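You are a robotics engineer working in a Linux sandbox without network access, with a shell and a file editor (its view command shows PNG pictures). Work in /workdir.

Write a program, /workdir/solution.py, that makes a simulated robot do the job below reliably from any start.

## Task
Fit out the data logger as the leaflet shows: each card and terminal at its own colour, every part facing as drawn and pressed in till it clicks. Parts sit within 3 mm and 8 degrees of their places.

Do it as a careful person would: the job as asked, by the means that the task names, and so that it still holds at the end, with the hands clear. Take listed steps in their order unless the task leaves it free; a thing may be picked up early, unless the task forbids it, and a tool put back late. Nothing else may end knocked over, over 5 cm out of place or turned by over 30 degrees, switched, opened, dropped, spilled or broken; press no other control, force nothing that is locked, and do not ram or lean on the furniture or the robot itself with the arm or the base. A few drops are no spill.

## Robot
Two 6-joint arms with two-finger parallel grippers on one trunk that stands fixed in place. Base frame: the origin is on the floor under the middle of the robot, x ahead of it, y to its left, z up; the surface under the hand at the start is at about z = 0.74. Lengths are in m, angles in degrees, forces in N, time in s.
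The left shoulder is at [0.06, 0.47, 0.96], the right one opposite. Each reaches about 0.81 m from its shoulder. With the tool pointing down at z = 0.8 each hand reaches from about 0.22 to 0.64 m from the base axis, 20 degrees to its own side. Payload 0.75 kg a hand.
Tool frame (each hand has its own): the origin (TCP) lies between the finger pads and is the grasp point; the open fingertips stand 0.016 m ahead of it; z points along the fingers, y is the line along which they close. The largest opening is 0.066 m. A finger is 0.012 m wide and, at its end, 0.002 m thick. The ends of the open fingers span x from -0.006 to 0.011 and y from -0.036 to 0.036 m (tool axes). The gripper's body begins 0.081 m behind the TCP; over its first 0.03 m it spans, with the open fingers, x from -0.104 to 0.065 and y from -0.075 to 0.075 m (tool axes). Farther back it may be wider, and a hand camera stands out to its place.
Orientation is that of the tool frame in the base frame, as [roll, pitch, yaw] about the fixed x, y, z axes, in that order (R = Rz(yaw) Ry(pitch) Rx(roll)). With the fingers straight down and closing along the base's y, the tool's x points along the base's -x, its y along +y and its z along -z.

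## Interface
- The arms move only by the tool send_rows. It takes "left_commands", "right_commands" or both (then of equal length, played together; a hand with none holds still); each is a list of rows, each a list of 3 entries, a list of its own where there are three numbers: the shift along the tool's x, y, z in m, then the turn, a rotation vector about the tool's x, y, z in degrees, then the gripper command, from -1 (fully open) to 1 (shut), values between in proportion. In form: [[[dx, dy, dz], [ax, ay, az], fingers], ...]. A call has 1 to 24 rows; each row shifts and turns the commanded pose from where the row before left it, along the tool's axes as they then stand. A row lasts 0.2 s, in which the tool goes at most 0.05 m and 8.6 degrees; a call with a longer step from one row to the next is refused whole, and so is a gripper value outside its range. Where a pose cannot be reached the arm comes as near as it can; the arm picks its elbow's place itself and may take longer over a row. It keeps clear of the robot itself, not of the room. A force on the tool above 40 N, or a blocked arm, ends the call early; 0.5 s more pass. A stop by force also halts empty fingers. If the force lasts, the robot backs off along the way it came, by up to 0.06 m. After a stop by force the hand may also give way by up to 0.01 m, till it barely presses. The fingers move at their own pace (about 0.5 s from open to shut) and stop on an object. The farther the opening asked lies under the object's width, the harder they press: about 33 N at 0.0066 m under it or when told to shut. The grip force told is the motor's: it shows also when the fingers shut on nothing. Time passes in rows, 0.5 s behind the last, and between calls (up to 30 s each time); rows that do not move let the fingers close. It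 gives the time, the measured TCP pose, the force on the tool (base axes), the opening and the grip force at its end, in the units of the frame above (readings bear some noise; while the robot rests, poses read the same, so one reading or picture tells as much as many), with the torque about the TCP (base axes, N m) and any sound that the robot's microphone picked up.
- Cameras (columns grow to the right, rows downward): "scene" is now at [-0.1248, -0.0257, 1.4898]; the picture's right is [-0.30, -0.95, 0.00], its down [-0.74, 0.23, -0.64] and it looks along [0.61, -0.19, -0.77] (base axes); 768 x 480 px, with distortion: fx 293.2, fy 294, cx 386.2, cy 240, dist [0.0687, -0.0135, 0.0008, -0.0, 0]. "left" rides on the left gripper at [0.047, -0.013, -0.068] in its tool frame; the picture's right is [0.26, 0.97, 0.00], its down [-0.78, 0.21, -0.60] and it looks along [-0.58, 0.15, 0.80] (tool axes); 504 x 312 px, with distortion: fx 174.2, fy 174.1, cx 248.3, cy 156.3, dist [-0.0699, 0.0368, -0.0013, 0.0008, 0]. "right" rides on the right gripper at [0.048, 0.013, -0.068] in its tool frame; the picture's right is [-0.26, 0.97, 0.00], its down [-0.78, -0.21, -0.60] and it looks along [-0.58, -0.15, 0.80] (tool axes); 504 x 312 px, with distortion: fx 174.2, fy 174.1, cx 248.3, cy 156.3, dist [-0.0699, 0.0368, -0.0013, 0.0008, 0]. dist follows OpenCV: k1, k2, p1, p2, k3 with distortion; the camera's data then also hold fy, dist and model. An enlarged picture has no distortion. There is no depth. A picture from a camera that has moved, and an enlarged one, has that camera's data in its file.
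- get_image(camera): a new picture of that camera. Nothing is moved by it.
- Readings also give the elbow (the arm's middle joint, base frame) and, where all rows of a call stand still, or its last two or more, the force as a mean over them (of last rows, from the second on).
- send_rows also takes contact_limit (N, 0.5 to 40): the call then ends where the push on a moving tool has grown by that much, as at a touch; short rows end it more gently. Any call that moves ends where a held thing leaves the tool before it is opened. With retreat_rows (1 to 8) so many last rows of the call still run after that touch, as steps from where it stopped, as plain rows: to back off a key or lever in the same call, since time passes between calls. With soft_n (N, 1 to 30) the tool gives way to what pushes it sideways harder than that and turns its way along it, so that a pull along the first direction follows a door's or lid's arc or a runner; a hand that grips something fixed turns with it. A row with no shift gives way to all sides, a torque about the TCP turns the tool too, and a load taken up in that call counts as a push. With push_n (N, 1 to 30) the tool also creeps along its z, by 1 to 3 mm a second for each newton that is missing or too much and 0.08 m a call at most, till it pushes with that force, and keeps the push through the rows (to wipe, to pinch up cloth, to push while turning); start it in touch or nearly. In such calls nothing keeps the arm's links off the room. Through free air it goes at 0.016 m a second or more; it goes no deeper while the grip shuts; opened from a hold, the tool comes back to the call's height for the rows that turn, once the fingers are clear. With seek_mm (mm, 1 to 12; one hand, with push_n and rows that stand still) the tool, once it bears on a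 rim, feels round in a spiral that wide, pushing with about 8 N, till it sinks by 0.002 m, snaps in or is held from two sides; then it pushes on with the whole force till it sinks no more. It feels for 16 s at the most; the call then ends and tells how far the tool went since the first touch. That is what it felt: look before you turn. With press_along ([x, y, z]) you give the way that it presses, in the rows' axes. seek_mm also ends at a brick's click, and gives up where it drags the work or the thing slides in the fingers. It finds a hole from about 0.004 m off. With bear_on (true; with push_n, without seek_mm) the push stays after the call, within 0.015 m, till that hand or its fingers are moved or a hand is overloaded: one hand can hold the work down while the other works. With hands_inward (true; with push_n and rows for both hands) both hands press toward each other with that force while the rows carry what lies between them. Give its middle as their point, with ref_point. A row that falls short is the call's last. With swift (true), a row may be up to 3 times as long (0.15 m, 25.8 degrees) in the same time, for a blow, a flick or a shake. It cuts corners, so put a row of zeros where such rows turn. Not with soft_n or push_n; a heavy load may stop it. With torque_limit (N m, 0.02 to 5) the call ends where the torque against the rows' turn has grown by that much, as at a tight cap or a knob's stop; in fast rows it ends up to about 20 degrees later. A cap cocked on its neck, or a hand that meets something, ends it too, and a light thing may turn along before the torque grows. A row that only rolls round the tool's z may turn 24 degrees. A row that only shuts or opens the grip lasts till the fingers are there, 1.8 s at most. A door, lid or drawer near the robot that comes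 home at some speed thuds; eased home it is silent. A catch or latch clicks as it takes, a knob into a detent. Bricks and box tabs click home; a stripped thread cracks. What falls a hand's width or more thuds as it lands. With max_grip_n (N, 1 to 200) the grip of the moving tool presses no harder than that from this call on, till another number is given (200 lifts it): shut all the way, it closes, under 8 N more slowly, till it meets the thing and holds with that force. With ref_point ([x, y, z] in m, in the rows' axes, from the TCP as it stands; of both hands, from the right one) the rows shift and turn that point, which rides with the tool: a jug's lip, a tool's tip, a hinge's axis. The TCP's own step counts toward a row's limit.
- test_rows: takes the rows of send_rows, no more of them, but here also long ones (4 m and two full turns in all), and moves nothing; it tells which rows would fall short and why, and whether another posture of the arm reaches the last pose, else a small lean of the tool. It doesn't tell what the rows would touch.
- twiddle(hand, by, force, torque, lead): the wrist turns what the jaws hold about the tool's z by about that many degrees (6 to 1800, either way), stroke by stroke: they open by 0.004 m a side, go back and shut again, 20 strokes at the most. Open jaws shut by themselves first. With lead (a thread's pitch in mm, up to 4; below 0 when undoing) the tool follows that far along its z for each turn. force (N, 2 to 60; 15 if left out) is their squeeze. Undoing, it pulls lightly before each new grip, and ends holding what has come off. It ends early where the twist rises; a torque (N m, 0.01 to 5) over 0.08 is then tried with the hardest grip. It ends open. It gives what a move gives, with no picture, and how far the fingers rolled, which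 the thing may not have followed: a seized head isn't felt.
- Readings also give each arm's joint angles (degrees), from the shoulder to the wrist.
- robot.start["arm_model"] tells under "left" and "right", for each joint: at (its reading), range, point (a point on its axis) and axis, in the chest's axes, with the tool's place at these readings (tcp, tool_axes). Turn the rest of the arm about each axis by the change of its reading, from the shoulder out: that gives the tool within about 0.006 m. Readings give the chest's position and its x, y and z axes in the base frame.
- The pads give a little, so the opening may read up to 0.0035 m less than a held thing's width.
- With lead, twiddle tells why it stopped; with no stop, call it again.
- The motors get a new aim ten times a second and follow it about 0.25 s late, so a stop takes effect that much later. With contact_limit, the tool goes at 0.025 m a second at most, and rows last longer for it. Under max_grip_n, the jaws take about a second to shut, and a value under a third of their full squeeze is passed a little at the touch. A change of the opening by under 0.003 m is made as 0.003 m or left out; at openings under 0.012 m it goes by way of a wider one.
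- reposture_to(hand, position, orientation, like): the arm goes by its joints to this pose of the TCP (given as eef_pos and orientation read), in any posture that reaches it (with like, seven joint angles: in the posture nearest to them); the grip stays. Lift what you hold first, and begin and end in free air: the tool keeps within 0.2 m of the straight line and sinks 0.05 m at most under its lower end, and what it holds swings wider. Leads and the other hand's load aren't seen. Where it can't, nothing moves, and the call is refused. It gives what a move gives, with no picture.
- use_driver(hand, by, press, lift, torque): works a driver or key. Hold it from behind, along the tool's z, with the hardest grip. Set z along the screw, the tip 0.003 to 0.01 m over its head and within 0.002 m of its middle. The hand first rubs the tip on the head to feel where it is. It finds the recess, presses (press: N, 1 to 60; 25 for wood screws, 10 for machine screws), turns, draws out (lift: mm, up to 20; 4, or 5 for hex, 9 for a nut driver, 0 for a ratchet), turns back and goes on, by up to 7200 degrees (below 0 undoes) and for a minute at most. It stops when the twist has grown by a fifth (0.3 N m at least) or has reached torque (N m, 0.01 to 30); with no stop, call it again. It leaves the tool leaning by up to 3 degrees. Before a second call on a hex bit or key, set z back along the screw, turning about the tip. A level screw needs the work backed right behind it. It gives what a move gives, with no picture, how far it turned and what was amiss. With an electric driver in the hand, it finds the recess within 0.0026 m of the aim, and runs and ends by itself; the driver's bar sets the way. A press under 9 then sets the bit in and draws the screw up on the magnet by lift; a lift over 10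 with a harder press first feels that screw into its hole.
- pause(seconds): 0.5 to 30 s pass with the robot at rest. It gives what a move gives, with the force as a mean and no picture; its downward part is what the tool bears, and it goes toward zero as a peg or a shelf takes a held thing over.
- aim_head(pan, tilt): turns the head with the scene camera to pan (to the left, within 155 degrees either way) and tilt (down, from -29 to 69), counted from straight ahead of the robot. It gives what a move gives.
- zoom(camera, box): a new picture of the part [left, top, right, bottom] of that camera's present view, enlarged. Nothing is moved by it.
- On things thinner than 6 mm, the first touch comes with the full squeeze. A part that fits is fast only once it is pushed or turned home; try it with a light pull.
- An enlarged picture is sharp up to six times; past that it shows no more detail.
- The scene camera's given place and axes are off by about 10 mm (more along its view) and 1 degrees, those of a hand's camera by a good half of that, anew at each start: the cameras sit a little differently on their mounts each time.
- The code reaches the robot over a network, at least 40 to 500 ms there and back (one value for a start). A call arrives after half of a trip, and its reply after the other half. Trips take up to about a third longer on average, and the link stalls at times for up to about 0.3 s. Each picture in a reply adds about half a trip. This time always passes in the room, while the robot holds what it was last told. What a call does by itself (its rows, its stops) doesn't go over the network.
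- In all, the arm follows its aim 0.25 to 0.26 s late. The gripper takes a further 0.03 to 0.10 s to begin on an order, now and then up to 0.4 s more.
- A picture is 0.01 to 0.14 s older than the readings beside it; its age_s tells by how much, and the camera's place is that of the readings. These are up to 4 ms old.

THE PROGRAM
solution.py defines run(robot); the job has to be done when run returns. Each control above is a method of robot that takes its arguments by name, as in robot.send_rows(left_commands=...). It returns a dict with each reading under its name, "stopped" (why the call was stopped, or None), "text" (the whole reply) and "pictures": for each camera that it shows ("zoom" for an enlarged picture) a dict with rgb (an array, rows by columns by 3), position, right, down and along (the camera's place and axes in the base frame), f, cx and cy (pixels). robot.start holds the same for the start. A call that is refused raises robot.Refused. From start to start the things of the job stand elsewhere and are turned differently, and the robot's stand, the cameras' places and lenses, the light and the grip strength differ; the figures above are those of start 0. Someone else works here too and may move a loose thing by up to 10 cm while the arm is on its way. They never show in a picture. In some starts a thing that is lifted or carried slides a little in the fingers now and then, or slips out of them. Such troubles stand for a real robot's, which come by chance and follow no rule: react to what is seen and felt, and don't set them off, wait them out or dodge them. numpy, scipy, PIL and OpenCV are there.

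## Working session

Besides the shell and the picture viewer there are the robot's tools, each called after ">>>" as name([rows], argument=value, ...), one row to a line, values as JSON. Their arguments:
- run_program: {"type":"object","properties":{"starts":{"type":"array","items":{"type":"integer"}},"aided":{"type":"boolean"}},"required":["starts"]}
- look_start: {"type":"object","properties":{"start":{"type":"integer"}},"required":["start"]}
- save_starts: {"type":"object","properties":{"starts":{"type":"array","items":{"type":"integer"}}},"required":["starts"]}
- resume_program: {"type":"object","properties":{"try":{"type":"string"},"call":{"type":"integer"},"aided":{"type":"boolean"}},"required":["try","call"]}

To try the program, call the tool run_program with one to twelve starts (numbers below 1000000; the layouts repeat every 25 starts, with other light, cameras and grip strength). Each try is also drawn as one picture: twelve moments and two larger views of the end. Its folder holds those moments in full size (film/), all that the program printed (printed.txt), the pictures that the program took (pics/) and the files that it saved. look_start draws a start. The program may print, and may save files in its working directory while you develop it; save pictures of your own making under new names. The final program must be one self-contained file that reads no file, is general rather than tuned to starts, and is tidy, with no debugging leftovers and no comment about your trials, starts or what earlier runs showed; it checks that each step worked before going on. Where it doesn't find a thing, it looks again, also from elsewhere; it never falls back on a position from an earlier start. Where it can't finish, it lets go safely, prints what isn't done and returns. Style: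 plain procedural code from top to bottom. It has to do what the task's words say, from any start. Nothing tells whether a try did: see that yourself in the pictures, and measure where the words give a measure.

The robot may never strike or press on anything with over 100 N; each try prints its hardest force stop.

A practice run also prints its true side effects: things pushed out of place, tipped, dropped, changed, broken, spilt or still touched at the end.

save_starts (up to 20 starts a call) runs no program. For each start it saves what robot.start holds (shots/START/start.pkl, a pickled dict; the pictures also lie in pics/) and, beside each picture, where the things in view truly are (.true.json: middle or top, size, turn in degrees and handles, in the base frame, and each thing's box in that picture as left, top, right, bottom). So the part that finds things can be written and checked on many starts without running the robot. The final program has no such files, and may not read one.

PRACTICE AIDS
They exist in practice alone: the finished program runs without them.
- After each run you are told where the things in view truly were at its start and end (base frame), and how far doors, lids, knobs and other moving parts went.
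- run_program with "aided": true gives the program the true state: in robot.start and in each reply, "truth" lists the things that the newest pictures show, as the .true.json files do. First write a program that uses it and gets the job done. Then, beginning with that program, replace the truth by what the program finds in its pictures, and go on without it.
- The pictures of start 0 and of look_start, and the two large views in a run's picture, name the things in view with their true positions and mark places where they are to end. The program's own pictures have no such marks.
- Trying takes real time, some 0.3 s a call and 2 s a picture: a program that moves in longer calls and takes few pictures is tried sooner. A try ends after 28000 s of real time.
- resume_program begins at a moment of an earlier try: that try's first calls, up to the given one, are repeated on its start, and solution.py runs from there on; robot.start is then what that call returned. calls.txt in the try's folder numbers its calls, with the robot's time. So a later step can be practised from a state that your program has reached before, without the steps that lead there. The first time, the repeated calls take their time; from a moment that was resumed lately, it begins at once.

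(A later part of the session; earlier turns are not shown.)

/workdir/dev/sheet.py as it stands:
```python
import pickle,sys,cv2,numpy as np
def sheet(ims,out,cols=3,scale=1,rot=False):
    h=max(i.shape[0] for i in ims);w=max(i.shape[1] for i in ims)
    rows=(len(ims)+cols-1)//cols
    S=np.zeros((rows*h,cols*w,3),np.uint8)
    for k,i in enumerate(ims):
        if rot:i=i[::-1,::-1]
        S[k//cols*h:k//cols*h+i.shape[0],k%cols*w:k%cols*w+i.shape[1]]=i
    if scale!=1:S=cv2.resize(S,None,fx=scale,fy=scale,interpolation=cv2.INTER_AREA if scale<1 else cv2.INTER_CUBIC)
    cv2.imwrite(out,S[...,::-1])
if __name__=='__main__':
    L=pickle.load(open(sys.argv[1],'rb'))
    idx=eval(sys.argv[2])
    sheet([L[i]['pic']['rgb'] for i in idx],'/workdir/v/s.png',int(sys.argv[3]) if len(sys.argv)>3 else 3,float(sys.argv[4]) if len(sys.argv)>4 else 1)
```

View /workdir/runs/045_start38/film.png

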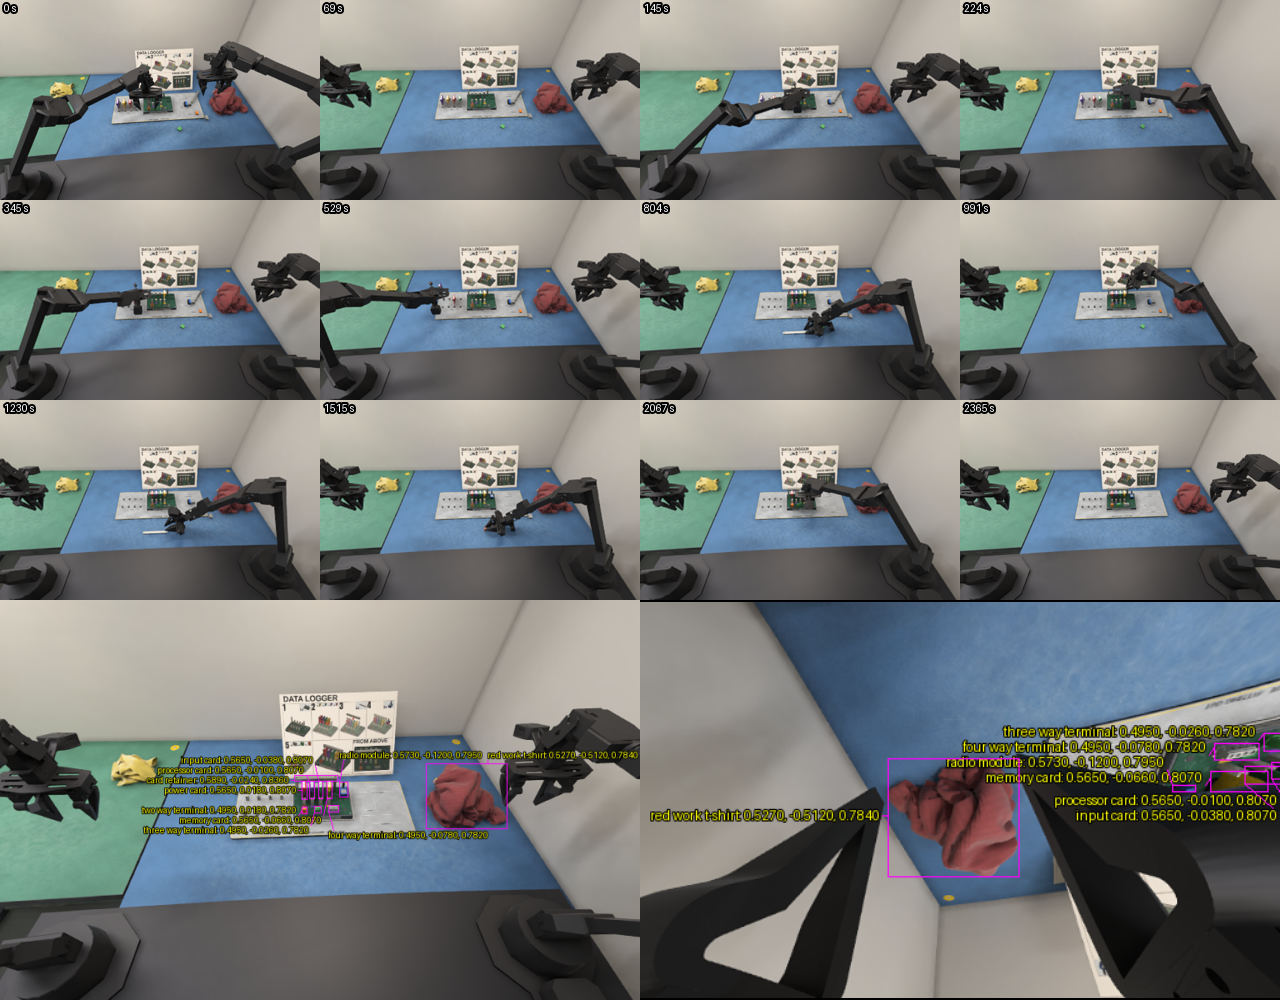

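```bash
cd /workdir; f=runs/045_start38/printed.txt; grep -E 'mount|chassis \[' $f | cut -c1-160; n=$(grep -n '== four way' $f | head -1 | cut -d: -f1); tail -n +$n $f | cut -c1-150 | grep -vE '^ *(\[[0-9]+\])? +(sink|slide)|travel|twins|^ *\.?$' | awk '/plan four way terminal.*home/{p=1} p' | head -190
```

```text
  mount left [ 3.2  3.2 -1.8] [0.86 0.86 0.86]
  mount right [ 5.6  5.1 -2.4] [0.88 0.88 0.88]
 [0] [1]  chassis [552.9 -42.3 722.2] [ 0.8 -0.  -0.1] 0.63
  plan four way terminal 0.3 0.1 (0, 0) home
    right tips [ 0.  0. 14.] closing [ 0. -1.  0.] along [ 0.   -0.22 -0.97] [ 0.21 -0.   -0.98] x up 0.22
  hidden [0.   0.   0.08] [False False False]
 [539] [540] [541] [542] [543]  seen [-6.2  1.1 -8.1  1.1  0.7  0. ] [0.57 0.65 0.62 0.38 0.27] 0.6
  at grip [ 0.1  0.3 -1.8] [-1.7  0.9 -0.3]
  gripped 28.9 of 30.0
  glid 30 [ 0.1 -0.1 30.3] [ 0.1 -0.2 -0.3] 64.0
 [545]  held [-0.8  0.2  0.1  0.3 -0.3 -0. ] 0.55
 [546]  held [-0.9  0.1  0.3  0.8 -0.2  0.2] 0.56
 [547]  held [-1.   0.   0.3  0.8 -0.2  0.3] 0.56
 [548]  bearings right [-4.4  0.3  0.5  0.5 -0.2  0.2] 0.51 prior [3.8 3.6 4.4 0.9 0.8 0.9]
 [549]  held [-0.1  0.  -0.   0.2  0.2  0.1] 0.59
 [550]  held [-0.1 -0.  -0.   0.6  0.2  0.3] 0.6
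 [551]  held [-0.1 -0.  -0.   0.6  0.2  0.3] 0.6
  misfit [ 4.4 37.7] [-0.  -0.1 -0.2]
 [552]  bearings right [ 0.2 -0.2 -0.7 -0.1  0.1 -0. ] 0.5 prior [0.7 0.7 0.8 0.2 0.3 0.2]
 [553]  held [ 0.   0.  -0.   0.1  0.  -0. ] 0.6
 [554]  held [ 0.  -0.  -0.   0.2  0.1  0. ] 0.6
 [555]  held [ 0.  -0.   0.   0.2  0.1 -0. ] 0.6
  misfit [ 0.4 16.9] [-0.1  0.2 -0. ]
    feel [0.8 2.9] [-0.6  0.5  2.9] [-0.   0.2  0.1] [-1.7 -0.2  4.9] [-0.  -0.6  0.  -0.2 -0.4  0.2]
    feel [0.8 2.8] [-0.5  0.5  2.8] [-0.   0.2  0.1] [0.4 0.3 6. ] [-0.  -0.6  0.1 -0.2 -0.6  0.3]
    feel [0.3 2.8] [ 0.1 -0.3  2.8] [-0.1 -0.  -0.4] [-0.2 -0.5  1.3] [-0.1 -0.6  0.1  0.  -0.6 -0.2]
    feel [0.7 2.3] [0.7 0.1 2.3] [-0.  -0.1  0.1] [0.1 1.5 9.8] [-0.  -0.5  0.2  0.  -0.6  0. ]
    feel [0.7 2.3] [0.7 0.1 2.3] [ 0.1 -0.1  0.1] [-0.1  0.3  9.2] [ 0.1 -0.4  0.1  0.  -0.3  0.1]
    feel [0.7 2.3] [0.7 0.1 2.3] [ 0.1 -0.1 -0. ] [2.4 3.  8.6] [ 0.1 -0.4  0.1  0.1 -0.2  0. ]
    feel [0.7 2.3] [0.7 0.1 2.4] [ 0.1 -0.2 -0. ] [2.1 2.4 9.2] [-0.1 -0.4  0.   0.2 -0.1 -0.1]
    feel [0.6 2.3] [0.6 0.1 2.4] [ 0.1 -0.2 -0. ] [-0.8 -1.1  7.6] [-0.1 -0.3  0.   0.3 -0.3 -0.1]
    feel [0.6 2.2] [0.6 0.  2.3] [ 0.1 -0.2 -0. ] [-0.2 -0.7  7.8] [ 0.1 -0.3 -0.1  0.4 -0.2 -0.1]
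    feel [0.6 2.2] [0.6 0.  2.3] [ 0.1 -0.2 -0. ] [ 1.9 -0.2  7. ] [ 0.2 -0.3 -0.   0.4  0.1 -0.1]
    feel [0.6 2. ] [ 0.5 -0.2  2.1] [ 0.3  0.1 -0.3] [2.8 1.  6.2] [ 0.2 -0.3  0.   0.1  0.3 -0.2]
    feel [1.  0.7] [-0.1 -1.   0.7] [0.1 0.3 0.1] [ 0.  -0.1  1.8] [ 0.2 -0.4 -0.  -0.1  0.2  0.1]
    feel [ 1.2 -1.1] [-0.2 -1.1 -1.1] [-0.1  0.2  0.1] [0.3 0.5 2.7] [ 0.1 -0.4 -0.1 -0.  -0.1  0.1]
 [556]  bearings right [ 0.1 -0.1 -0.1  0.   0.  -0. ] 0.5 prior [0.9 0.9 1.  0.3 0.3 0.3]
 [557]  held [-0.1  0.  -0.1 -0.1 -0.5  0.1] 0.53
 [558]  held [ 0.2  0.2 -0.4 -0.6  0.  -0.2] 0.54
 [559] [560]  held [ -3.9  -0.3  -0.9   0.1 -20.8  -0. ] 0.65
  misfit [8.9 2.2] [-0.  20.9 -0. ]
  slid 9.5 of 8.4 effort 0.1 [ 2.6  2.4 -4.3] [-0.1 -0.1]
  glid 10 [-0.3  0.  10.9] [ 0.1  0.1 -0.1] 60.0
 [561]  bearings right [ 0.2  0.1  0.2 -0.1  0.1  0.1] 0.5 prior [0.7 0.7 0.8 0.3 0.3 0.2]
 [562]  held [-0.  -0.1  0.2  0.   0.1 -0. ] 0.48
 [563] [564]  held [ 0.4 -0.3  0.6  0.9  4.3  0.5] 0.51
 [565] [566]  held [ 4.1  0.3 -0.7 -0.2 21.  -0.1] 0.55
  misfit [ 0.4 23.9] [-0.  -0.2 -0.1]
 [567]  bearings right [-0.1 -0.   0.1 -0.1  0.   0. ] 0.51 prior [0.5 0.5 0.6 0.2 0.2 0.2]
 [568]  held [-0.1 -0.   0.1 -0.  -0.3 -0. ] 0.59
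 [569]  held [-0.1 -0.   0.1  0.  -0.3  0. ] 0.59
 [570]  held [-0.1 -0.   0.1  0.  -0.3  0. ] 0.6
  misfit [ 0.5 16.2] [-0.1  0.2 -0. ]
    feel [0.3 3.9] [-0.  -0.3  4. ] [-0.3  0.2  0.1] [-4.4 -3.9  2.1] [ 0.1 -0.4 -0.7  0.  -0.1 -0. ]
    feel [0.3 2.8] [ 0.3 -0.1  2.9] [-0.3  0.2 -0. ] [-3.1 -3.1  5.1] [ 0.1 -0.4 -0.6  0.1 -0.3 -0. ]
    feel [0.4 2.8] [ 0.4 -0.   2.9] [-0.3  0.2 -0. ] [-2.6 -3.6  5.1] [ 0.1 -0.4 -0.5  0.1 -0.3 -0. ]
    feel [0.5 2.8] [ 0.5 -0.   2.9] [-0.2  0.2 -0.1] [-6.7 -7.   5.6] [ 0.2 -0.3 -0.6  0.1 -0.2 -0.1]
    feel [0.5 2.8] [ 0.4 -0.   2.8] [-0.2  0.3 -0.1] [-5.7 -7.2  5.2] [ 0.2 -0.4 -0.5  0.  -0.2  0. ]
    feel [0.6 2.7] [ 0.5 -0.1  2.7] [-0.2  0.3 -0.1] [-3.4 -4.2  5.5] [ 0.2 -0.3 -0.5  0.  -0.1  0. ]
    feel [0.6 2.7] [ 0.5 -0.1  2.7] [-0.2  0.3 -0.1] [-6.9 -7.   6.1] [ 0.2 -0.3 -0.5 -0.  -0.2  0. ]
    feel [0.7 2.7] [ 0.6 -0.1  2.7] [-0.2  0.3 -0.1] [-6.5 -6.8  6.2] [ 0.3 -0.3 -0.4 -0.1 -0.4  0. ]
    feel [0.7 2.7] [ 0.6 -0.1  2.7] [-0.2  0.3 -0.1] [-7.  -7.9  5.8] [ 0.4 -0.3 -0.4 -0.1 -0.4  0.1]
    feel [0.7 2.7] [ 0.6 -0.1  2.7] [-0.2  0.3 -0.1] [-5.4 -6.   6.4] [ 0.5 -0.2 -0.4 -0.1 -0.1  0.2]
    feel [0.8 2.7] [ 0.7 -0.2  2.7] [-0.2  0.3 -0.1] [1.5 1.3 7. ] [ 0.5 -0.2 -0.4 -0.1  0.2  0.2]
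    feel [0.8 2.6] [ 0.8 -0.2  2.7] [-0.2  0.2 -0.1] [1.8 1.2 7.3] [ 0.4 -0.2 -0.5 -0.1  0.3  0.1]
    feel [0.8 2.6] [ 0.8 -0.2  2.7] [-0.2  0.2 -0.1] [-2.3 -2.1  6.1] [ 0.4 -0.1 -0.6 -0.1  0.1  0. ]
    feel [0.9 2.7] [ 0.8 -0.3  2.8] [-0.2  0.2 -0.1] [-5.5 -6.5  5.9] [ 0.6 -0.  -0.6 -0.1 -0.1  0.1]
 [571]  bearings right [ 0.  -0.1 -0.1  0.1  0.1 -0. ] 0.5 prior [0.6 0.6 0.7 0.2 0.2 0.2]
 [572]  held [ 0.1  0.1 -0.2 -0.  -0.1  0. ] 0.62
 [573]  held [ 0.2  0.2 -0.4 -0.4 -0.1 -0.1] 0.61
  misfit [0.5 7.6] [-0.4  0.3 -0.1]
  slid 4.4 of 3.0 effort 0 [ 2.1  2.2 -3.1] [-0.4  0.7]
  glid 10 [ 0.4  0.1 11. ] [-0.   0.1 -0.2] 59.0
 [574]  bearings right [-0.1 -0.1 -0.1 -0.  -0.   0.1] 0.51 prior [0.6 0.6 0.7 0.2 0.2 0.2]
 [575]  held [ 0.  -0.   0.1 -0.   0.1 -0.1] 0.58
 [576]  held [-0.  -0.   0.1 -0.2  0.2 -0.2] 0.59
 [577]  held [-0.   0.   0.1 -0.2  0.2 -0.2] 0.58
  misfit [ 1.7 24. ] [-0.2  0.1 -0.4]
 [578]  bearings right [ 0.   0.3  0.4  0.   0.  -0.1] 0.5 prior [0.6 0.6 0.7 0.2 0.2 0.2]
 [579]  held [-0.1 -0.   0.2 -0.  -0.1 -0. ] 0.57
 [580]  held [-0.2 -0.1  0.3  0.1 -0.1  0.1] 0.57
 [581]  held [-0.1 -0.1  0.2  0.1 -0.1  0.1] 0.58
  misfit [ 0.5 16.3] [-0.7  0.6  0.3]
    feel [0.6 2.8] [ 0.5 -0.1  3. ] [-0.6  0.6 -0.1] [-0.4 -0.3  5.9] [ 0.  -0.6 -0.2 -0.1 -0.4 -0.1]
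    feel [0.5 2.8] [ 0.5 -0.   3. ] [-0.6  0.6 -0.1] [-2.5 -1.2  6.8] [ 0.  -0.6 -0.2 -0.1 -0.5 -0.1]
    feel [0.5 2.8] [0.4 0.  3. ] [-0.5  0.5 -0.1] [-3.6 -2.4  5.2] [ 0.  -0.4 -0.4 -0.  -0.1 -0.1]
    feel [0.4 2.9] [ 0.3 -0.   3.1] [-0.6  0.5 -0.1] [-5.  -3.5  2.8] [ 0.  -0.4 -0.4  0.1 -0.1 -0.1]
    feel [0.4 2.8] [ 0.3 -0.   3. ] [-0.6  0.5 -0.1] [-4.  -4.4  4.3] [-0.  -0.2 -0.4  0.1 -0.4 -0.1]
    feel [0.4 2.8] [0.3 0.1 3. ] [-0.6  0.5 -0. ] [-5.6 -4.6  6.3] [-0.1 -0.  -0.4  0.2 -0.4 -0. ]
    feel [0.4 2.7] [0.3 0.3 2.9] [-0.6  0.5 -0. ] [-1.9 -1.7  9.8] [-0.1  0.1 -0.4  0.2 -0.2  0. ]
    feel [0.4 2.6] [0.3 0.3 2.8] [-0.6  0.5 -0. ] [-2.3 -1.9  9.3] [-0.2  0.1 -0.4  0.2 -0.3  0. ]
    feel [0.5 2.3] [0.3 0.4 2.5] [-0.6  0.5 -0. ] [-5.5 -6.7  8.4] [-0.2  0.1 -0.4  0.3 -0.4  0.1]
    feel [0.6 2.3] [0.3 0.5 2.5] [-0.6  0.5 -0. ] [-7.4 -5.7  8.7] [-0.   0.1 -0.4  0.3 -0.4  0.2]
    feel [0.7 2.2] [0.2 0.6 2.4] [-0.6  0.6 -0.3] [-8.8 -8.1  8.5] [-0.  -0.  -0.1  0.3 -0.5 -0. ]
    feel [0.7 2.1] [0.2 0.6 2.3] [-0.6  0.6 -0.3] [-0.6 -0.3  9.2] [-0.2  0.  -0.1  0.4 -0.2 -0.2]
    feel [0.8 2. ] [0.1 0.7 2.2] [-0.5  0.7 -0.3] [ 0.9 -0.2 11.8] [-0.3  0.  -0.1  0.3 -0.1 -0.3]
    feel [0.8 2. ] [0.1 0.7 2.2] [-0.4  0.7 -0.2] [-6.9 -7.   9.3] [-0.3  0.1 -0.2  0.1 -0.3 -0.3]
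    feel [0.9 1.9] [0.2 0.9 2.1] [-0.4  0.7 -0.1] [-3.3 -0.7 14. ] [-0.1  0.2 -0.2  0.  -0.5 -0.1]
 [582]  bearings right [ 0.1  0.1 -0.2 -0.   0.1 -0. ] 0.51 prior [0.7 0.8 0.9 0.3 0.3 0.2]
 [583]  held [-0.1  0.  -0.  -0.1 -0.5  0. ] 0.55
 [584] [585]  held [ 0.6  0.5 -0.7 -1.5  0.9 -0.9] 0.58
 [586] [587]  held [ 0.6  0.5 -0.7 -1.6  0.9 -0.9] 0.58
  misfit [1.7 7.4] [-2.2 -0.1  0.4]
  slid 3.9 of 3.1 effort 0 [ 2.4  4.2 -3.4] [0.1 0.1]
  glid 10 [-0.8 -0.3 10.5] [-0.1  0.3 -0.2] 57.0
 [588]  bearings right [-0.2  0.1  0.1  0.   0.1 -0. ] 0.5 prior [0.7 0.7 0.8 0.2 0.2 0.2]
 [589]  held [-0.3 -0.   0.1 -0.1 -1.   0. ] 0.53
 [590] [591]  held [-0.6 -0.5  0.7  1.3 -1.   0.7] 0.58
 [592] [593]  held [-0.6 -0.5  0.8  1.5 -1.   0.8] 0.58
  misfit [ 0.7 22.4] [-0.8  1.1 -0.5]
 [594]  bearings right [-0.1  0.   0.1 -0.1  0.1  0. ] 0.5 prior [0.6 0.6 0.7 0.2 0.2 0.2]
 [595]  held [-0.  -0.1  0.   0.1  0.1  0. ] 0.57
 [596]  held [-0.  -0.1  0.   0.2  0.1  0.1] 0.59
 [597]  held [-0.  -0.1  0.   0.2  0.1  0.1] 0.59
  misfit [ 1. 14.] [-1.1  1.3 -0.3]
    feel [0.6 2.4] [-0.1 -0.5  2.9] [-1.4  1.4 -0.3] [-4.3 -4.8  2.4] [ 0.1 -0.3 -0.6 -0.1 -0.4  0.1]
    feel [ 0.7 -0.7] [ 0.6 -0.3 -0.2] [-1.5  1.4 -0.4] [-5.2 -4.5  1.5] [ 0.2 -0.5 -0.4  0.1 -0.5 -0.1]
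 [598]  bearings right [-0.  -0.3 -0.1  0.1 -0.  -0. ] 0.5 prior [0.6 0.6 0.7 0.2 0.2 0.2]
 [599]  held [-0.   0.  -0.1 -0.1 -0.1  0.1] 0.51
 [600] [601]  held [ 0.8  0.6 -1.  -1.9  1.4 -1.1] 0.53
 [602] [603]  held [ -2.9  -0.3   0.    0.5 -13.4   0.2] 0.58
  misfit [6.2 2.4] [-0.9 14.8 -0.6]
  slid 10.1 of 8.1 effort 0 [ 3.2  2.7 -3.6] [0.6 0.5]
  glid 10 [-0.1  0.1 10.6] [-0.   0.2 -0.2] 56.0
 [604]  bearings right [ 0.2  0.1 -0.1 -0.1  0.1 -0. ] 0.5 prior [0.7 0.7 0.9 0.3 0.3 0.2]
 [605]  held [-0.  -0.   0.1 -0.1  0.2  0.1] 0.45
 [606] [607]  held [ 0.5  0.1 -0.1 -0.3  2.3  0.2] 0.45
 [608] [609]  held [ 2.8  0.3 -0.6 -0.3 13.3  0.1] 0.53
  misfit [ 0.6 25.2] [-1.3  1.6 -0.7]
 [610]  bearings right [ 0.   0.   0.4 -0.1  0.1 -0. ] 0.5 prior [0.6 0.6 0.7 0.2 0.2 0.2]
 [611]  held [ 0.1  0.  -0.   0.   0.1 -0. ] 0.57
 [612]  held [ 0.1  0.1 -0.1 -0.2  0.1 -0.1] 0.57
 [613]  held [ 0.1  0.1 -0.1 -0.1  0.1 -0.1] 0.56
  misfit [ 0.6 14.7] [-1.5  1.4 -0.3]
    feel [0.6 2.6] [-0.4 -0.3  3.2] [-1.5  1.5 -0.3] [-7.7 -7.4  4.6] [ 0.  -0.4 -0.4 -0.1 -0.8 -0.1]
    feel [0.4 2.6] [-0.2 -0.2  3.2] [-1.4  1.5 -0.3] [-7.7 -7.2  7.1] [ 0.1 -0.3 -0.4 -0.2 -0.9  0.1]
    feel [0.3 2.6] [-0.1 -0.2  3.2] [-1.4  1.5 -0.3] [-7.9 -8.1  6.7] [ 0.2 -0.2 -0.4 -0.2 -1.   0.2]
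    feel [0.1 2.5] [ 0.  -0.1  3.1] [-1.5  1.5 -0.3] [-13.3 -13.    9.3] [ 0.2 -0.3 -0.2 -0.2 -1.3  0.2]
    feel [0.2 2.5] [ 0.1 -0.1  3.1] [-1.5  1.5 -0.3] [-8.3 -9.2  7.6] [ 0.1 -0.2 -0.1 -0.3 -1.3  0.3]
    feel [0.3 2.5] [ 0.2 -0.1  3.1] [-1.5  1.5 -0.3] [-8.9 -8.3  9.9] [ 0.1 -0.1 -0.1 -0.3 -1.5  0.3]
    feel [0.5 2.4] [ 0.4 -0.1  3. ] [-1.5  1.4 -0.3] [-14.2 -13.2  12.1] [ 0.2 -0.  -0.2 -0.2 -1.6  0.3]
    feel [0.8 2.2] [ 0.7 -0.2  2.7] [-1.4  1.2 -0.2] [-5.8 -5.1 16.1] [ 0.2  0.2 -0.7 -0.  -1.1  0.4]
    feel [0.9 2.4] [ 0.8 -0.2  2.9] [-1.5  1.2 -0.3] [-12.6 -14.   12.1] [ 0.3  0.2 -0.5  0.2 -1.   0.4]
    feel [0.8 2.3] [ 0.8 -0.1  2.8] [-1.5  1.2 -0.3] [-4.4 -5.1 13.6] [ 0.1  0.2 -0.5  0.4 -0.8  0.3]
    feel [0.8 2.3] [ 0.8 -0.1  2.8] [-1.5  1.2 -0.3] [-5.4 -5.5 13.3] [-0.   0.3 -0.5  0.5 -0.9  0.1]
    feel [1.  2.3] [ 0.9 -0.1  2.7] [-1.3  1.2 -0.5] [-5.4 -4.7 17.6] [ 0.   0.4 -0.5  0.4 -1.1  0.1]
    feel [1.2 2.3] [1.  0.1 2.7] [-1.1  1.2 -0.5] [-9.  -8.7 18.6] [ 0.2  0.5 -0.7  0.3 -1.1  0.1]
 [614]  bearings right [ 0.1  0.4 -0.1  0.   0.  -0. ] 0.51 prior [0.7 0.7 0.8 0.2 0.3 0.2]
 [615]  held [ 0.1  0.1 -0.2 -0.1  0.2 -0.1] 0.5
 [616]  held [ 0.3  0.3 -0.5 -0.8  0.3 -0.6] 0.53
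 [617]  held [ 0.3  0.2 -0.5 -0.3  0.3 -0.4] 0.52
  misfit [1.5 7.7] [-2.1  1.1 -0.1]
  slid 3.3 of 3.0 effort 0 [ 1.3  1.7 -3.5] [-0.2  0.2]
  glid 10 [-0.7 -0.2 10.3] [ 0.1  0.2 -0.1] 56.0
 [618]  bearings right [ 0.1  0.1 -0.1  0.   0.  -0. ] 0.51 prior [0.6 0.6 0.7 0.2 0.2 0.2]
 [619]  held [-0.  -0.   0.1 -0.   0.2 -0.2] 0.5
 [620]  held [-0.3 -0.3  0.4  0.8 -0.3  0.4] 0.52
 [621]  held [-0.3 -0.3  0.5  0.8 -0.3  0.4] 0.52
  misfit [ 0.5 21.7] [-2.1  1.2 -0.2]
  glid 10 [-0.9 -0.5 10.3] [ 0.1  0.2 -0.1] 55.0
 [622]  held [-0.2 -0.  -0.2 -0.1 -0.9  0.3] 0.51
 [623]  held [-0.2 -0.1 -0.1  0.3 -1.   0.6] 0.53
 [624]  held [-0.2 -0.1 -0.2  0.4 -1.1  0.6] 0.53
  misfit [ 2.5 30.8] [-0.8 -0.4  0.2]
  down [1.1 1.7] [-1.  -1.3  9.9]
  glid 35 [ 0.5 -0.4 35.9] [-0.  -0.2 -0.2] 83.0
-- call 1676 cpu 232
 [625] [626]  scores four way terminal [0.77]
  found four way terminal 0.77 [319.9   1.9 751.9] [ 0. -0. 90.] False 34.1
  plan four way terminal 0.2 0.1 (0, 0) home
    right tips [ 0.  0. 14.] closing [0. 1. 0.] along [ 0.01  0.21 -0.98] [ 0.21 -0.   -0.98] x up -0.21
  hidden [0. 0. 0.] [False False False]
 [629] [630] [631] [632] [633]  seen [-0.3  0.3  0.8  0.5  0.1  0.1] [0.56 0.65 0.52 0.47 0.27] 0.66
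  at grip [-0.6 -1.5 -1.7] [-1.3  0.7  0. ]
  gripped 28.9 of 30.0
  glid 30 [ 0.7 -0.4 30.3] [-0.  -0.2 -0.2] 79.0
 [635]  held [-0.2  0.1  0.1  0.  -0.2 -0. ] 0.63
 [636]  held [-0.2  0.1  0.1  0.1 -0.3 -0.1] 0.64
 [637]  bearings right [ 2.1 -0.4  1.6 -0.4  0.4 -0.1] 0.47 prior [3.5 3.6 4.5 0.9 0.8 0.9]
  chassis alone [ 0.1  0.  -0.5  0.1 -0.3  0. ]
 [638]  held [ 0.2  0.  -0.1 -0.   0.5 -0. ] 0.54
 [639]  held [ 0.2  0.1 -0.3  0.   0.5 -0.1] 0.53
 [640]  held [ 0.2  0.1 -0.3 -0.   0.5 -0.1] 0.53
  misfit [ 2.5 34.9] [0.3 0.5 0.2]
 [641]  bearings right [-0.5  0.   0.3 -0.2  0.4 -0.1] 0.44 prior [0.8 0.8 0.9 0.3 0.3 0.2]
  chassis alone [ 0.4  0.1 -0.4 -0.  -0.3  0.1]
 [642]  held [ 0.   0.  -0.   0.   0.3 -0.1] 0.54
 [643]  held [ 0.1  0.  -0.1 -0.   0.3 -0.1] 0.54
 [644]  held [ 0.1  0.  -0.1 -0.   0.3 -0.1] 0.54
  misfit [ 1.8 14.3] [-0.4  0.6 -0. ]
    feel [0.4 5.5] [0.3 0.2 5.5] [-0.1  0.4 -0.2] [-1.7 -0.8  0.5] [ 0.3 -0.6 -0.4 -0.4  0.2  0.2]
    feel [0.3 5.3] [0.2 0.1 5.3] [-0.1  0.4 -0.1] [ 0.2 -0.6  1.7] [ 0.3 -0.4 -0.5 -0.5  0.1  0.2]
    feel [0.8 2.3] [-0.8 -0.1  2.5] [-0.6  0.2 -0. ] [-3.7 -3.2  0.9] [ 0.1 -0.4 -0.6 -0.   0.1 -0. ]
```

```bash
cd /workdir/dev; python3 show.py 045:38 "[553,558,560,566,601,603]" 3 2>&1 | tail -3; cat show.py | head -50
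```

```text
import pickle,sys,glob,cv2,numpy as np
from sheet import sheet
def load(run):
    r,_,s=str(run).partition(':')
    d=pickle.load(open(sorted(glob.glob(f'/workdir/runs/{int(r):03d}_start{s or "*"}/log.pkl'))[0],'rb'))
    for v in d['VIEWS'].values():v['rgb']=cv2.imdecode(v['rgb'],1)
    return d
def tile(d,i,scale=1.0,first=False):
    l=d['LOG'][i];out=[]
    for v in l['views']:
        im=d['VIEWS'][v['id']]['rgb'];s=scale*504/im.shape[1]*1.3
        im=cv2.resize(im,None,fx=s,fy=s,interpolation=cv2.INTER_CUBIC)
        for key,col in(('uv0',(0,255,255)),('uv',(255,0,255)))[0 if first else 1:]:
            for u,w in (v[key]+.5)*s-.5:cv2.circle(im,(int(u*16),int(w*16)),10,col,-1,cv2.LINE_AA,4)
        cv2.putText(im,f"{i} {l['by']} {l['r']['score']:.2f}",(4,16),0,.5,(255,255,0),1,cv2.LINE_AA);out.append(im)
    return out
if __name__=='__main__':
    d=load(sys.argv[1]);idx=eval(sys.argv[2]);cols=int(sys.argv[3]) if len(sys.argv)>3 else 3
    sheet(sum((tile(d,i,float(sys.argv[4]) if len(sys.argv)>4 else 1,len(sys.argv)>5) for i in idx),[]),'/workdir/v/s.png',cols)
```

View /workdir/v/s.png

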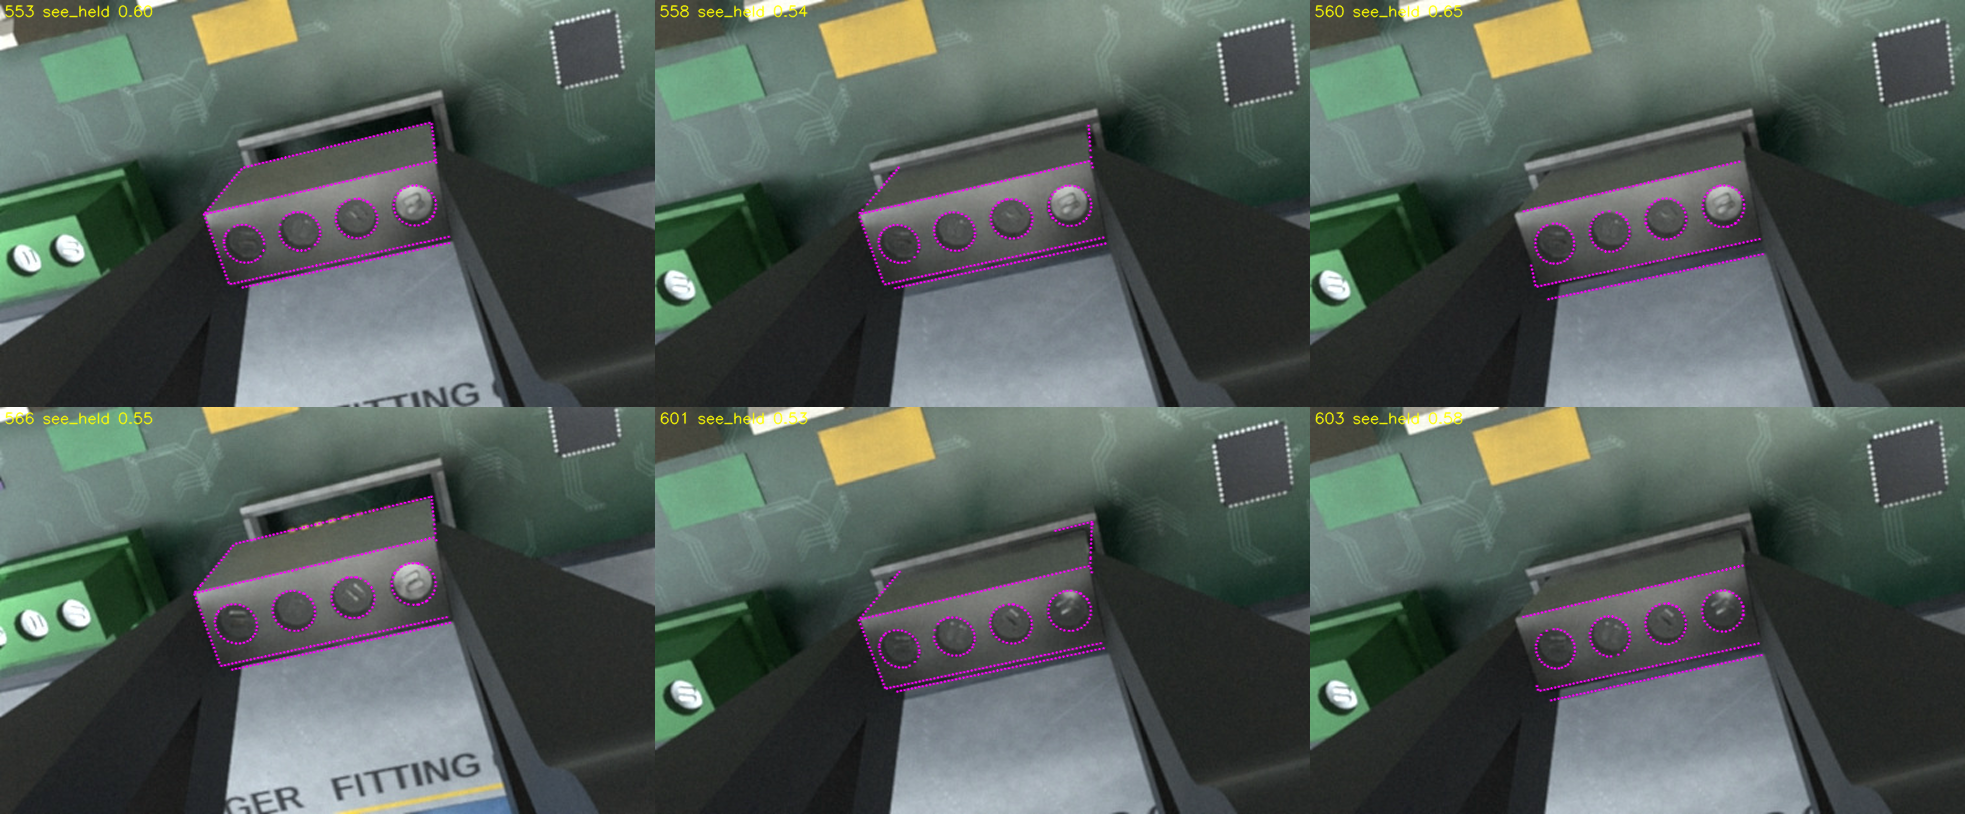

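```bash
cd /workdir; cat > dev/hs.py <<'EOF'
import sys,re,glob,numpy as np
tot=0
for f in sorted(sum((glob.glob(f'/workdir/runs/{int(r):03d}_start*/printed.txt') for r in sys.argv[1:]),[])):
    calls=[];cur=[];part=''
    for l in open(f):
        if l.startswith('=='): part=l[3:].strip()
        m=re.match(r'((?: ?\[\d+\])+)\s+held \[(.*?)\] (\S+)',l.strip())
        if m:
            cur.append((int(re.findall(r'\d+',m[1])[-1]),np.array(m[2].split(),float),float(m[3])))
        elif cur:
            calls.append((part,cur));cur=[]
    def acc(c):
        b=None
        for t in c:
            if b is None or t[2]>b[2]+0.03: b=t
        return b
    for i,(p,c) in enumerate(calls):
        tot+=1
        b=acc(c)
        if b is not c[0] and b[2]>0.4 and (abs(b[1][4])>2.5 or np.linalg.norm(b[1][:3])>2):
            nx=acc(calls[i+1][1]) if i+1<len(calls) else None
            print(f.split('/')[-2],p[:9].ljust(9),b[0],'first',c[0][2],'chosen',b[2],'gain %.2f'%(b[2]-c[0][2]),'shift %.1f swing %.1f'%(np.linalg.norm(b[1][:3]),b[1][4]),'| next swing',nx[1][4] if nx else None)
print(tot)
EOF
python3 dev/hs.py 39 44 45
```

```text
039_start26 card reta 179 first 0.6 chosen 0.79 gain 0.19 shift 2.5 swing -0.5 | next swing -1.7
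039_start26 card reta 192 first 0.56 chosen 0.68 gain 0.12 shift 1.0 swing 5.2 | next swing 2.5
039_start26 card reta 217 first 0.5 chosen 0.86 gain 0.36 shift 1.4 swing 4.2 | next swing 0.1
039_start26 four way  387 first 0.37 chosen 0.53 gain 0.16 shift 2.9 swing -0.2 | next swing 0.5
039_start27 input car 114 first 0.5 chosen 0.73 gain 0.23 shift 2.7 swing -2.1 | next swing 0.1
039_start27 power car 150 first 0.6 chosen 0.73 gain 0.13 shift 1.1 swing -4.5 | next swing 0.1
039_start27 card reta 181 first 0.69 chosen 0.74 gain 0.05 shift 0.7 swing 3.2 | next swing -1.0
039_start27 card reta 200 first 0.75 chosen 0.81 gain 0.06 shift 0.4 swing 3.8 | next swing 0.0
039_start27 card reta 236 first 0.72 chosen 0.9 gain 0.18 shift 1.0 swing 3.7 | next swing 0.1
039_start27 card reta 261 first 0.72 chosen 0.82 gain 0.10 shift 0.5 swing 3.9 | next swing 0.1
039_start27 two way t 334 first 0.26 chosen 0.57 gain 0.31 shift 2.2 swing 0.6 | next swing -0.3
039_start29 card reta 229 first 0.59 chosen 0.69 gain 0.10 shift 1.9 swing 6.6 | next swing 3.6
039_start29 card reta 233 first 0.67 chosen 0.88 gain 0.21 shift 1.3 swing 3.6 | next swing 0.1
039_start29 card reta 275 first 0.12 chosen 0.65 gain 0.53 shift 2.4 swing 2.7 | next swing 2.2
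039_start29 card reta 300 first 0.78 chosen 0.87 gain 0.09 shift 0.1 swing 3.0 | next swing -0.1
039_start29 card reta 323 first 0.69 chosen 0.86 gain 0.17 shift 0.4 swing 4.2 | next swing -0.2
039_start45 card reta 277 first 0.42 chosen 0.86 gain 0.44 shift 2.4 swing 0.2 | next swing -0.3
039_start45 card reta 286 first 0.3 chosen 0.88 gain 0.58 shift 2.8 swing -0.9 | next swing 1.2
039_start45 card reta 303 first 0.8 chosen 0.89 gain 0.09 shift 0.3 swing 2.7 | next swing -0.0
039_start45 card reta 326 first 0.73 chosen 0.83 gain 0.10 shift 0.3 swing 3.9 | next swing -0.1
039_start45 card reta 332 first 0.69 chosen 0.89 gain 0.20 shift 1.3 swing -3.4 | next swing 1.0
039_start45 card reta 339 first 0.34 chosen 0.75 gain 0.41 shift 2.5 swing 1.0 | next swing 2.6
039_start45 card reta 343 first 0.66 chosen 0.79 gain 0.13 shift 0.5 swing 2.6 | next swing 1.0
039_start45 four way  533 first 0.17 chosen 0.52 gain 0.35 shift 5.9 swing 5.1 | next swing 0.1
044_start31 card reta 180 first 0.72 chosen 0.78 gain 0.06 shift 0.8 swing 5.4 | next swing 2.4
044_start33 processor 228 first 0.58 chosen 0.76 gain 0.18 shift 2.3 swing -0.0 | next swing -0.2
044_start33 four way  471 first 0.57 chosen 0.62 gain 0.05 shift 1.4 swing 7.1 | next swing 0.4
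044_start37 input car 148 first 0.6 chosen 0.71 gain 0.11 shift 0.9 swing -4.0 | next swing 0.2
044_start37 radio mod 232 first 0.42 chosen 0.68 gain 0.26 shift 2.8 swing 1.4 | next swing -0.7
044_start37 two way t 280 first 0.61 chosen 0.67 gain 0.06 shift 1.8 swing -2.6 | next swing -0.1
044_start39           125 first 0.29 chosen 0.48 gain 0.19 shift 2.1 swing -1.9 | next swing -0.9
044_start39 input car 160 first 0.52 chosen 0.7 gain 0.18 shift 2.0 swing -3.2 | next swing 0.2
044_start39 card reta 220 first 0.65 chosen 0.82 gain 0.17 shift 2.0 swing 0.3 | next swing 3.1
044_start39 card reta 224 first 0.64 chosen 0.75 gain 0.11 shift 1.2 swing 3.1 | next swing 0.1
044_start53           101 first 0.24 chosen 0.58 gain 0.34 shift 2.5 swing 0.2 | next swing -0.3
044_start53 two way t 265 first 0.47 chosen 0.53 gain 0.06 shift 2.1 swing -1.6 | next swing 0.3
044_start53 four way  353 first 0.21 chosen 0.57 gain 0.36 shift 4.8 swing -3.8 | next swing -0.3
044_start54 four way  373 first 0.21 chosen 0.67 gain 0.46 shift 2.8 swing -1.1 | next swing 0.1
045_start25 memory ca 140 first 0.67 chosen 0.73 gain 0.06 shift 2.1 swing 0.0 | next swing 0.0
045_start25 power car 210 first 0.64 chosen 0.73 gain 0.09 shift 0.6 swing -3.5 | next swing -0.1
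045_start25 power car 217 first 0.53 chosen 0.73 gain 0.20 shift 1.1 swing 5.7 | next swing 0.0
045_start25 card reta 245 first 0.68 chosen 0.84 gain 0.16 shift 1.8 swing 2.6 | next swing 0.0
045_start25 two way t 278 first 0.53 chosen 0.67 gain 0.14 shift 2.3 swing -0.3 | next swing -0.0
045_start25 two way t 289 first 0.43 chosen 0.53 gain 0.10 shift 1.6 swing -3.0 | next swing 0.1
045_start32 input car 144 first 0.54 chosen 0.68 gain 0.14 shift 2.5 swing -0.1 | next swing -0.0
045_start32 three way 329 first 0.45 chosen 0.71 gain 0.26 shift 1.8 swing -3.3 | next swing -0.3
045_start34 memory ca 112 first 0.55 chosen 0.67 gain 0.12 shift 2.1 swing 0.4 | next swing -0.0
045_start34 input car 133 first 0.38 chosen 0.69 gain 0.31 shift 0.9 swing -3.0 | next swing -0.3
045_start34 three way 290 first 0.27 chosen 0.61 gain 0.34 shift 3.1 swing -1.2 | next swing 0.0
045_start34 three way 347 first 0.53 chosen 0.64 gain 0.11 shift 2.3 swing 3.1 | next swing -0.1
045_start35 input car 124 first 0.38 chosen 0.64 gain 0.26 shift 0.5 swing -3.1 | next swing -0.1
045_start35 power car 161 first 0.47 chosen 0.68 gain 0.21 shift 1.0 swing -4.6 | next swing 0.4
045_start35 card reta 171 first 0.61 chosen 0.79 gain 0.18 shift 2.8 swing -1.2 | next swing -0.0
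045_start35 card reta 183 first 0.62 chosen 0.76 gain 0.14 shift 1.8 swing 3.8 | next swing 0.1
045_start35 two way t 219 first 0.48 chosen 0.57 gain 0.09 shift 2.3 swing -0.7 | next swing 0.2
045_start35 three way 258 first 0.52 chosen 0.64 gain 0.12 shift 0.8 swing -2.6 | next swing -0.4
045_start36 input car 142 first 0.4 chosen 0.64 gain 0.24 shift 0.6 swing -3.2 | next swing -0.1
045_start36 processor 156 first 0.61 chosen 0.76 gain 0.15 shift 2.1 swing 0.1 | next swing -0.1
045_start36 card reta 200 first 0.57 chosen 0.77 gain 0.20 shift 2.1 swing 5.1 | next swing 0.2
045_start36 card reta 211 first 0.8 chosen 0.92 gain 0.12 shift 0.6 swing 2.9 | next swing 3.0
045_start36 card reta 215 first 0.79 chosen 0.92 gain 0.13 shift 0.6 swing 3.0 | next swing 0.1
045_start36 two way t 251 first 0.51 chosen 0.61 gain 0.10 shift 1.1 swing -6.0 | next swing 1.3
045_start38 memory ca 150 first 0.62 chosen 0.69 gain 0.07 shift 3.3 swing 1.8 | next swing -0.1
045_start38 input car 181 first 0.29 chosen 0.65 gain 0.36 shift 5.7 swing 0.4 | next swing -0.1
045_start38 card reta 231 first 0.33 chosen 0.65 gain 0.32 shift 4.4 swing 0.2 | next swing 0.1
045_start38 card reta 245 first 0.47 chosen 0.65 gain 0.18 shift 3.7 swing 6.0 | next swing 1.9
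045_start38 card reta 260 first 0.74 chosen 0.86 gain 0.12 shift 1.0 swing 3.1 | next swing 2.4
045_start38 card reta 310 first 0.45 chosen 0.83 gain 0.38 shift 2.9 swing -1.1 | next swing -0.0
045_start38 card reta 331 first 0.51 chosen 0.7 gain 0.19 shift 0.7 swing -3.1 | next swing -1.5
045_start38 four way  560 first 0.53 chosen 0.65 gain 0.12 shift 4.0 swing -20.8 | next swing 21.0
045_start38 four way  566 first 0.48 chosen 0.55 gain 0.07 shift 4.2 swing 21.0 | next swing -0.3
045_start38 four way  603 first 0.51 chosen 0.58 gain 0.07 shift 2.9 swing -13.4 | next swing 13.3
045_start38 four way  609 first 0.45 chosen 0.53 gain 0.08 shift 2.9 swing 13.3 | next swing 0.1
045_start40 input car 109 first 0.44 chosen 0.73 gain 0.29 shift 0.7 swing -2.6 | next swing -0.1
045_start41           120 first 0.2 chosen 0.43 gain 0.23 shift 1.0 swing 13.6 | next swing -0.4
045_start41 memory ca 132 first 0.32 chosen 0.66 gain 0.34 shift 3.4 swing -4.0 | next swing -0.1
045_start41 power car 220 first 0.55 chosen 0.67 gain 0.12 shift 0.8 swing -3.5 | next swing -0.1
045_start41 card reta 242 first 0.35 chosen 0.78 gain 0.43 shift 3.0 swing -2.1 | next swing 0.1
045_start41 card reta 252 first 0.48 chosen 0.74 gain 0.26 shift 2.0 swing 4.9 | next swing 2.1
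045_start41 two way t 299 first 0.5 chosen 0.56 gain 0.06 shift 2.7 swing -0.2 | next swing -0.1
045_start41 three way 362 first 0.27 chosen 0.59 gain 0.32 shift 3.4 swing 1.7 | next swing 0.2
045_start42 card reta 178 first 0.34 chosen 0.62 gain 0.28 shift 2.1 swing -3.0 | next swing 3.8
045_start42 two way t 267 first 0.44 chosen 0.58 gain 0.14 shift 2.2 swing -1.1 | next swing 0.3
045_start42 three way 316 first 0.47 chosen 0.58 gain 0.11 shift 3.2 swing -0.4 | next swing -0.4
045_start43 two way t 225 first 0.31 chosen 0.67 gain 0.36 shift 3.2 swing 0.9 | next swing -0.8
045_start43 two way t 237 first 0.18 chosen 0.69 gain 0.51 shift 2.7 swing 0.5 | next swing -0.1
045_start43 four way  311 first 0.52 chosen 0.64 gain 0.12 shift 0.8 swing -2.8 | next swing -0.0
045_start46 processor 194 first 0.52 chosen 0.74 gain 0.22 shift 2.5 swing -0.8 | next swing -0.2
045_start46 card reta 239 first 0.65 chosen 0.73 gain 0.08 shift 1.2 swing 3.1 | next swing 1.7
045_start46 card reta 253 first 0.7 chosen 0.89 gain 0.19 shift 1.6 swing 3.5 | next swing 1.7
045_start46 three way 412 first 0.43 chosen 0.65 gain 0.22 shift 0.2 swing -4.1 | next swing 0.1
1356
```

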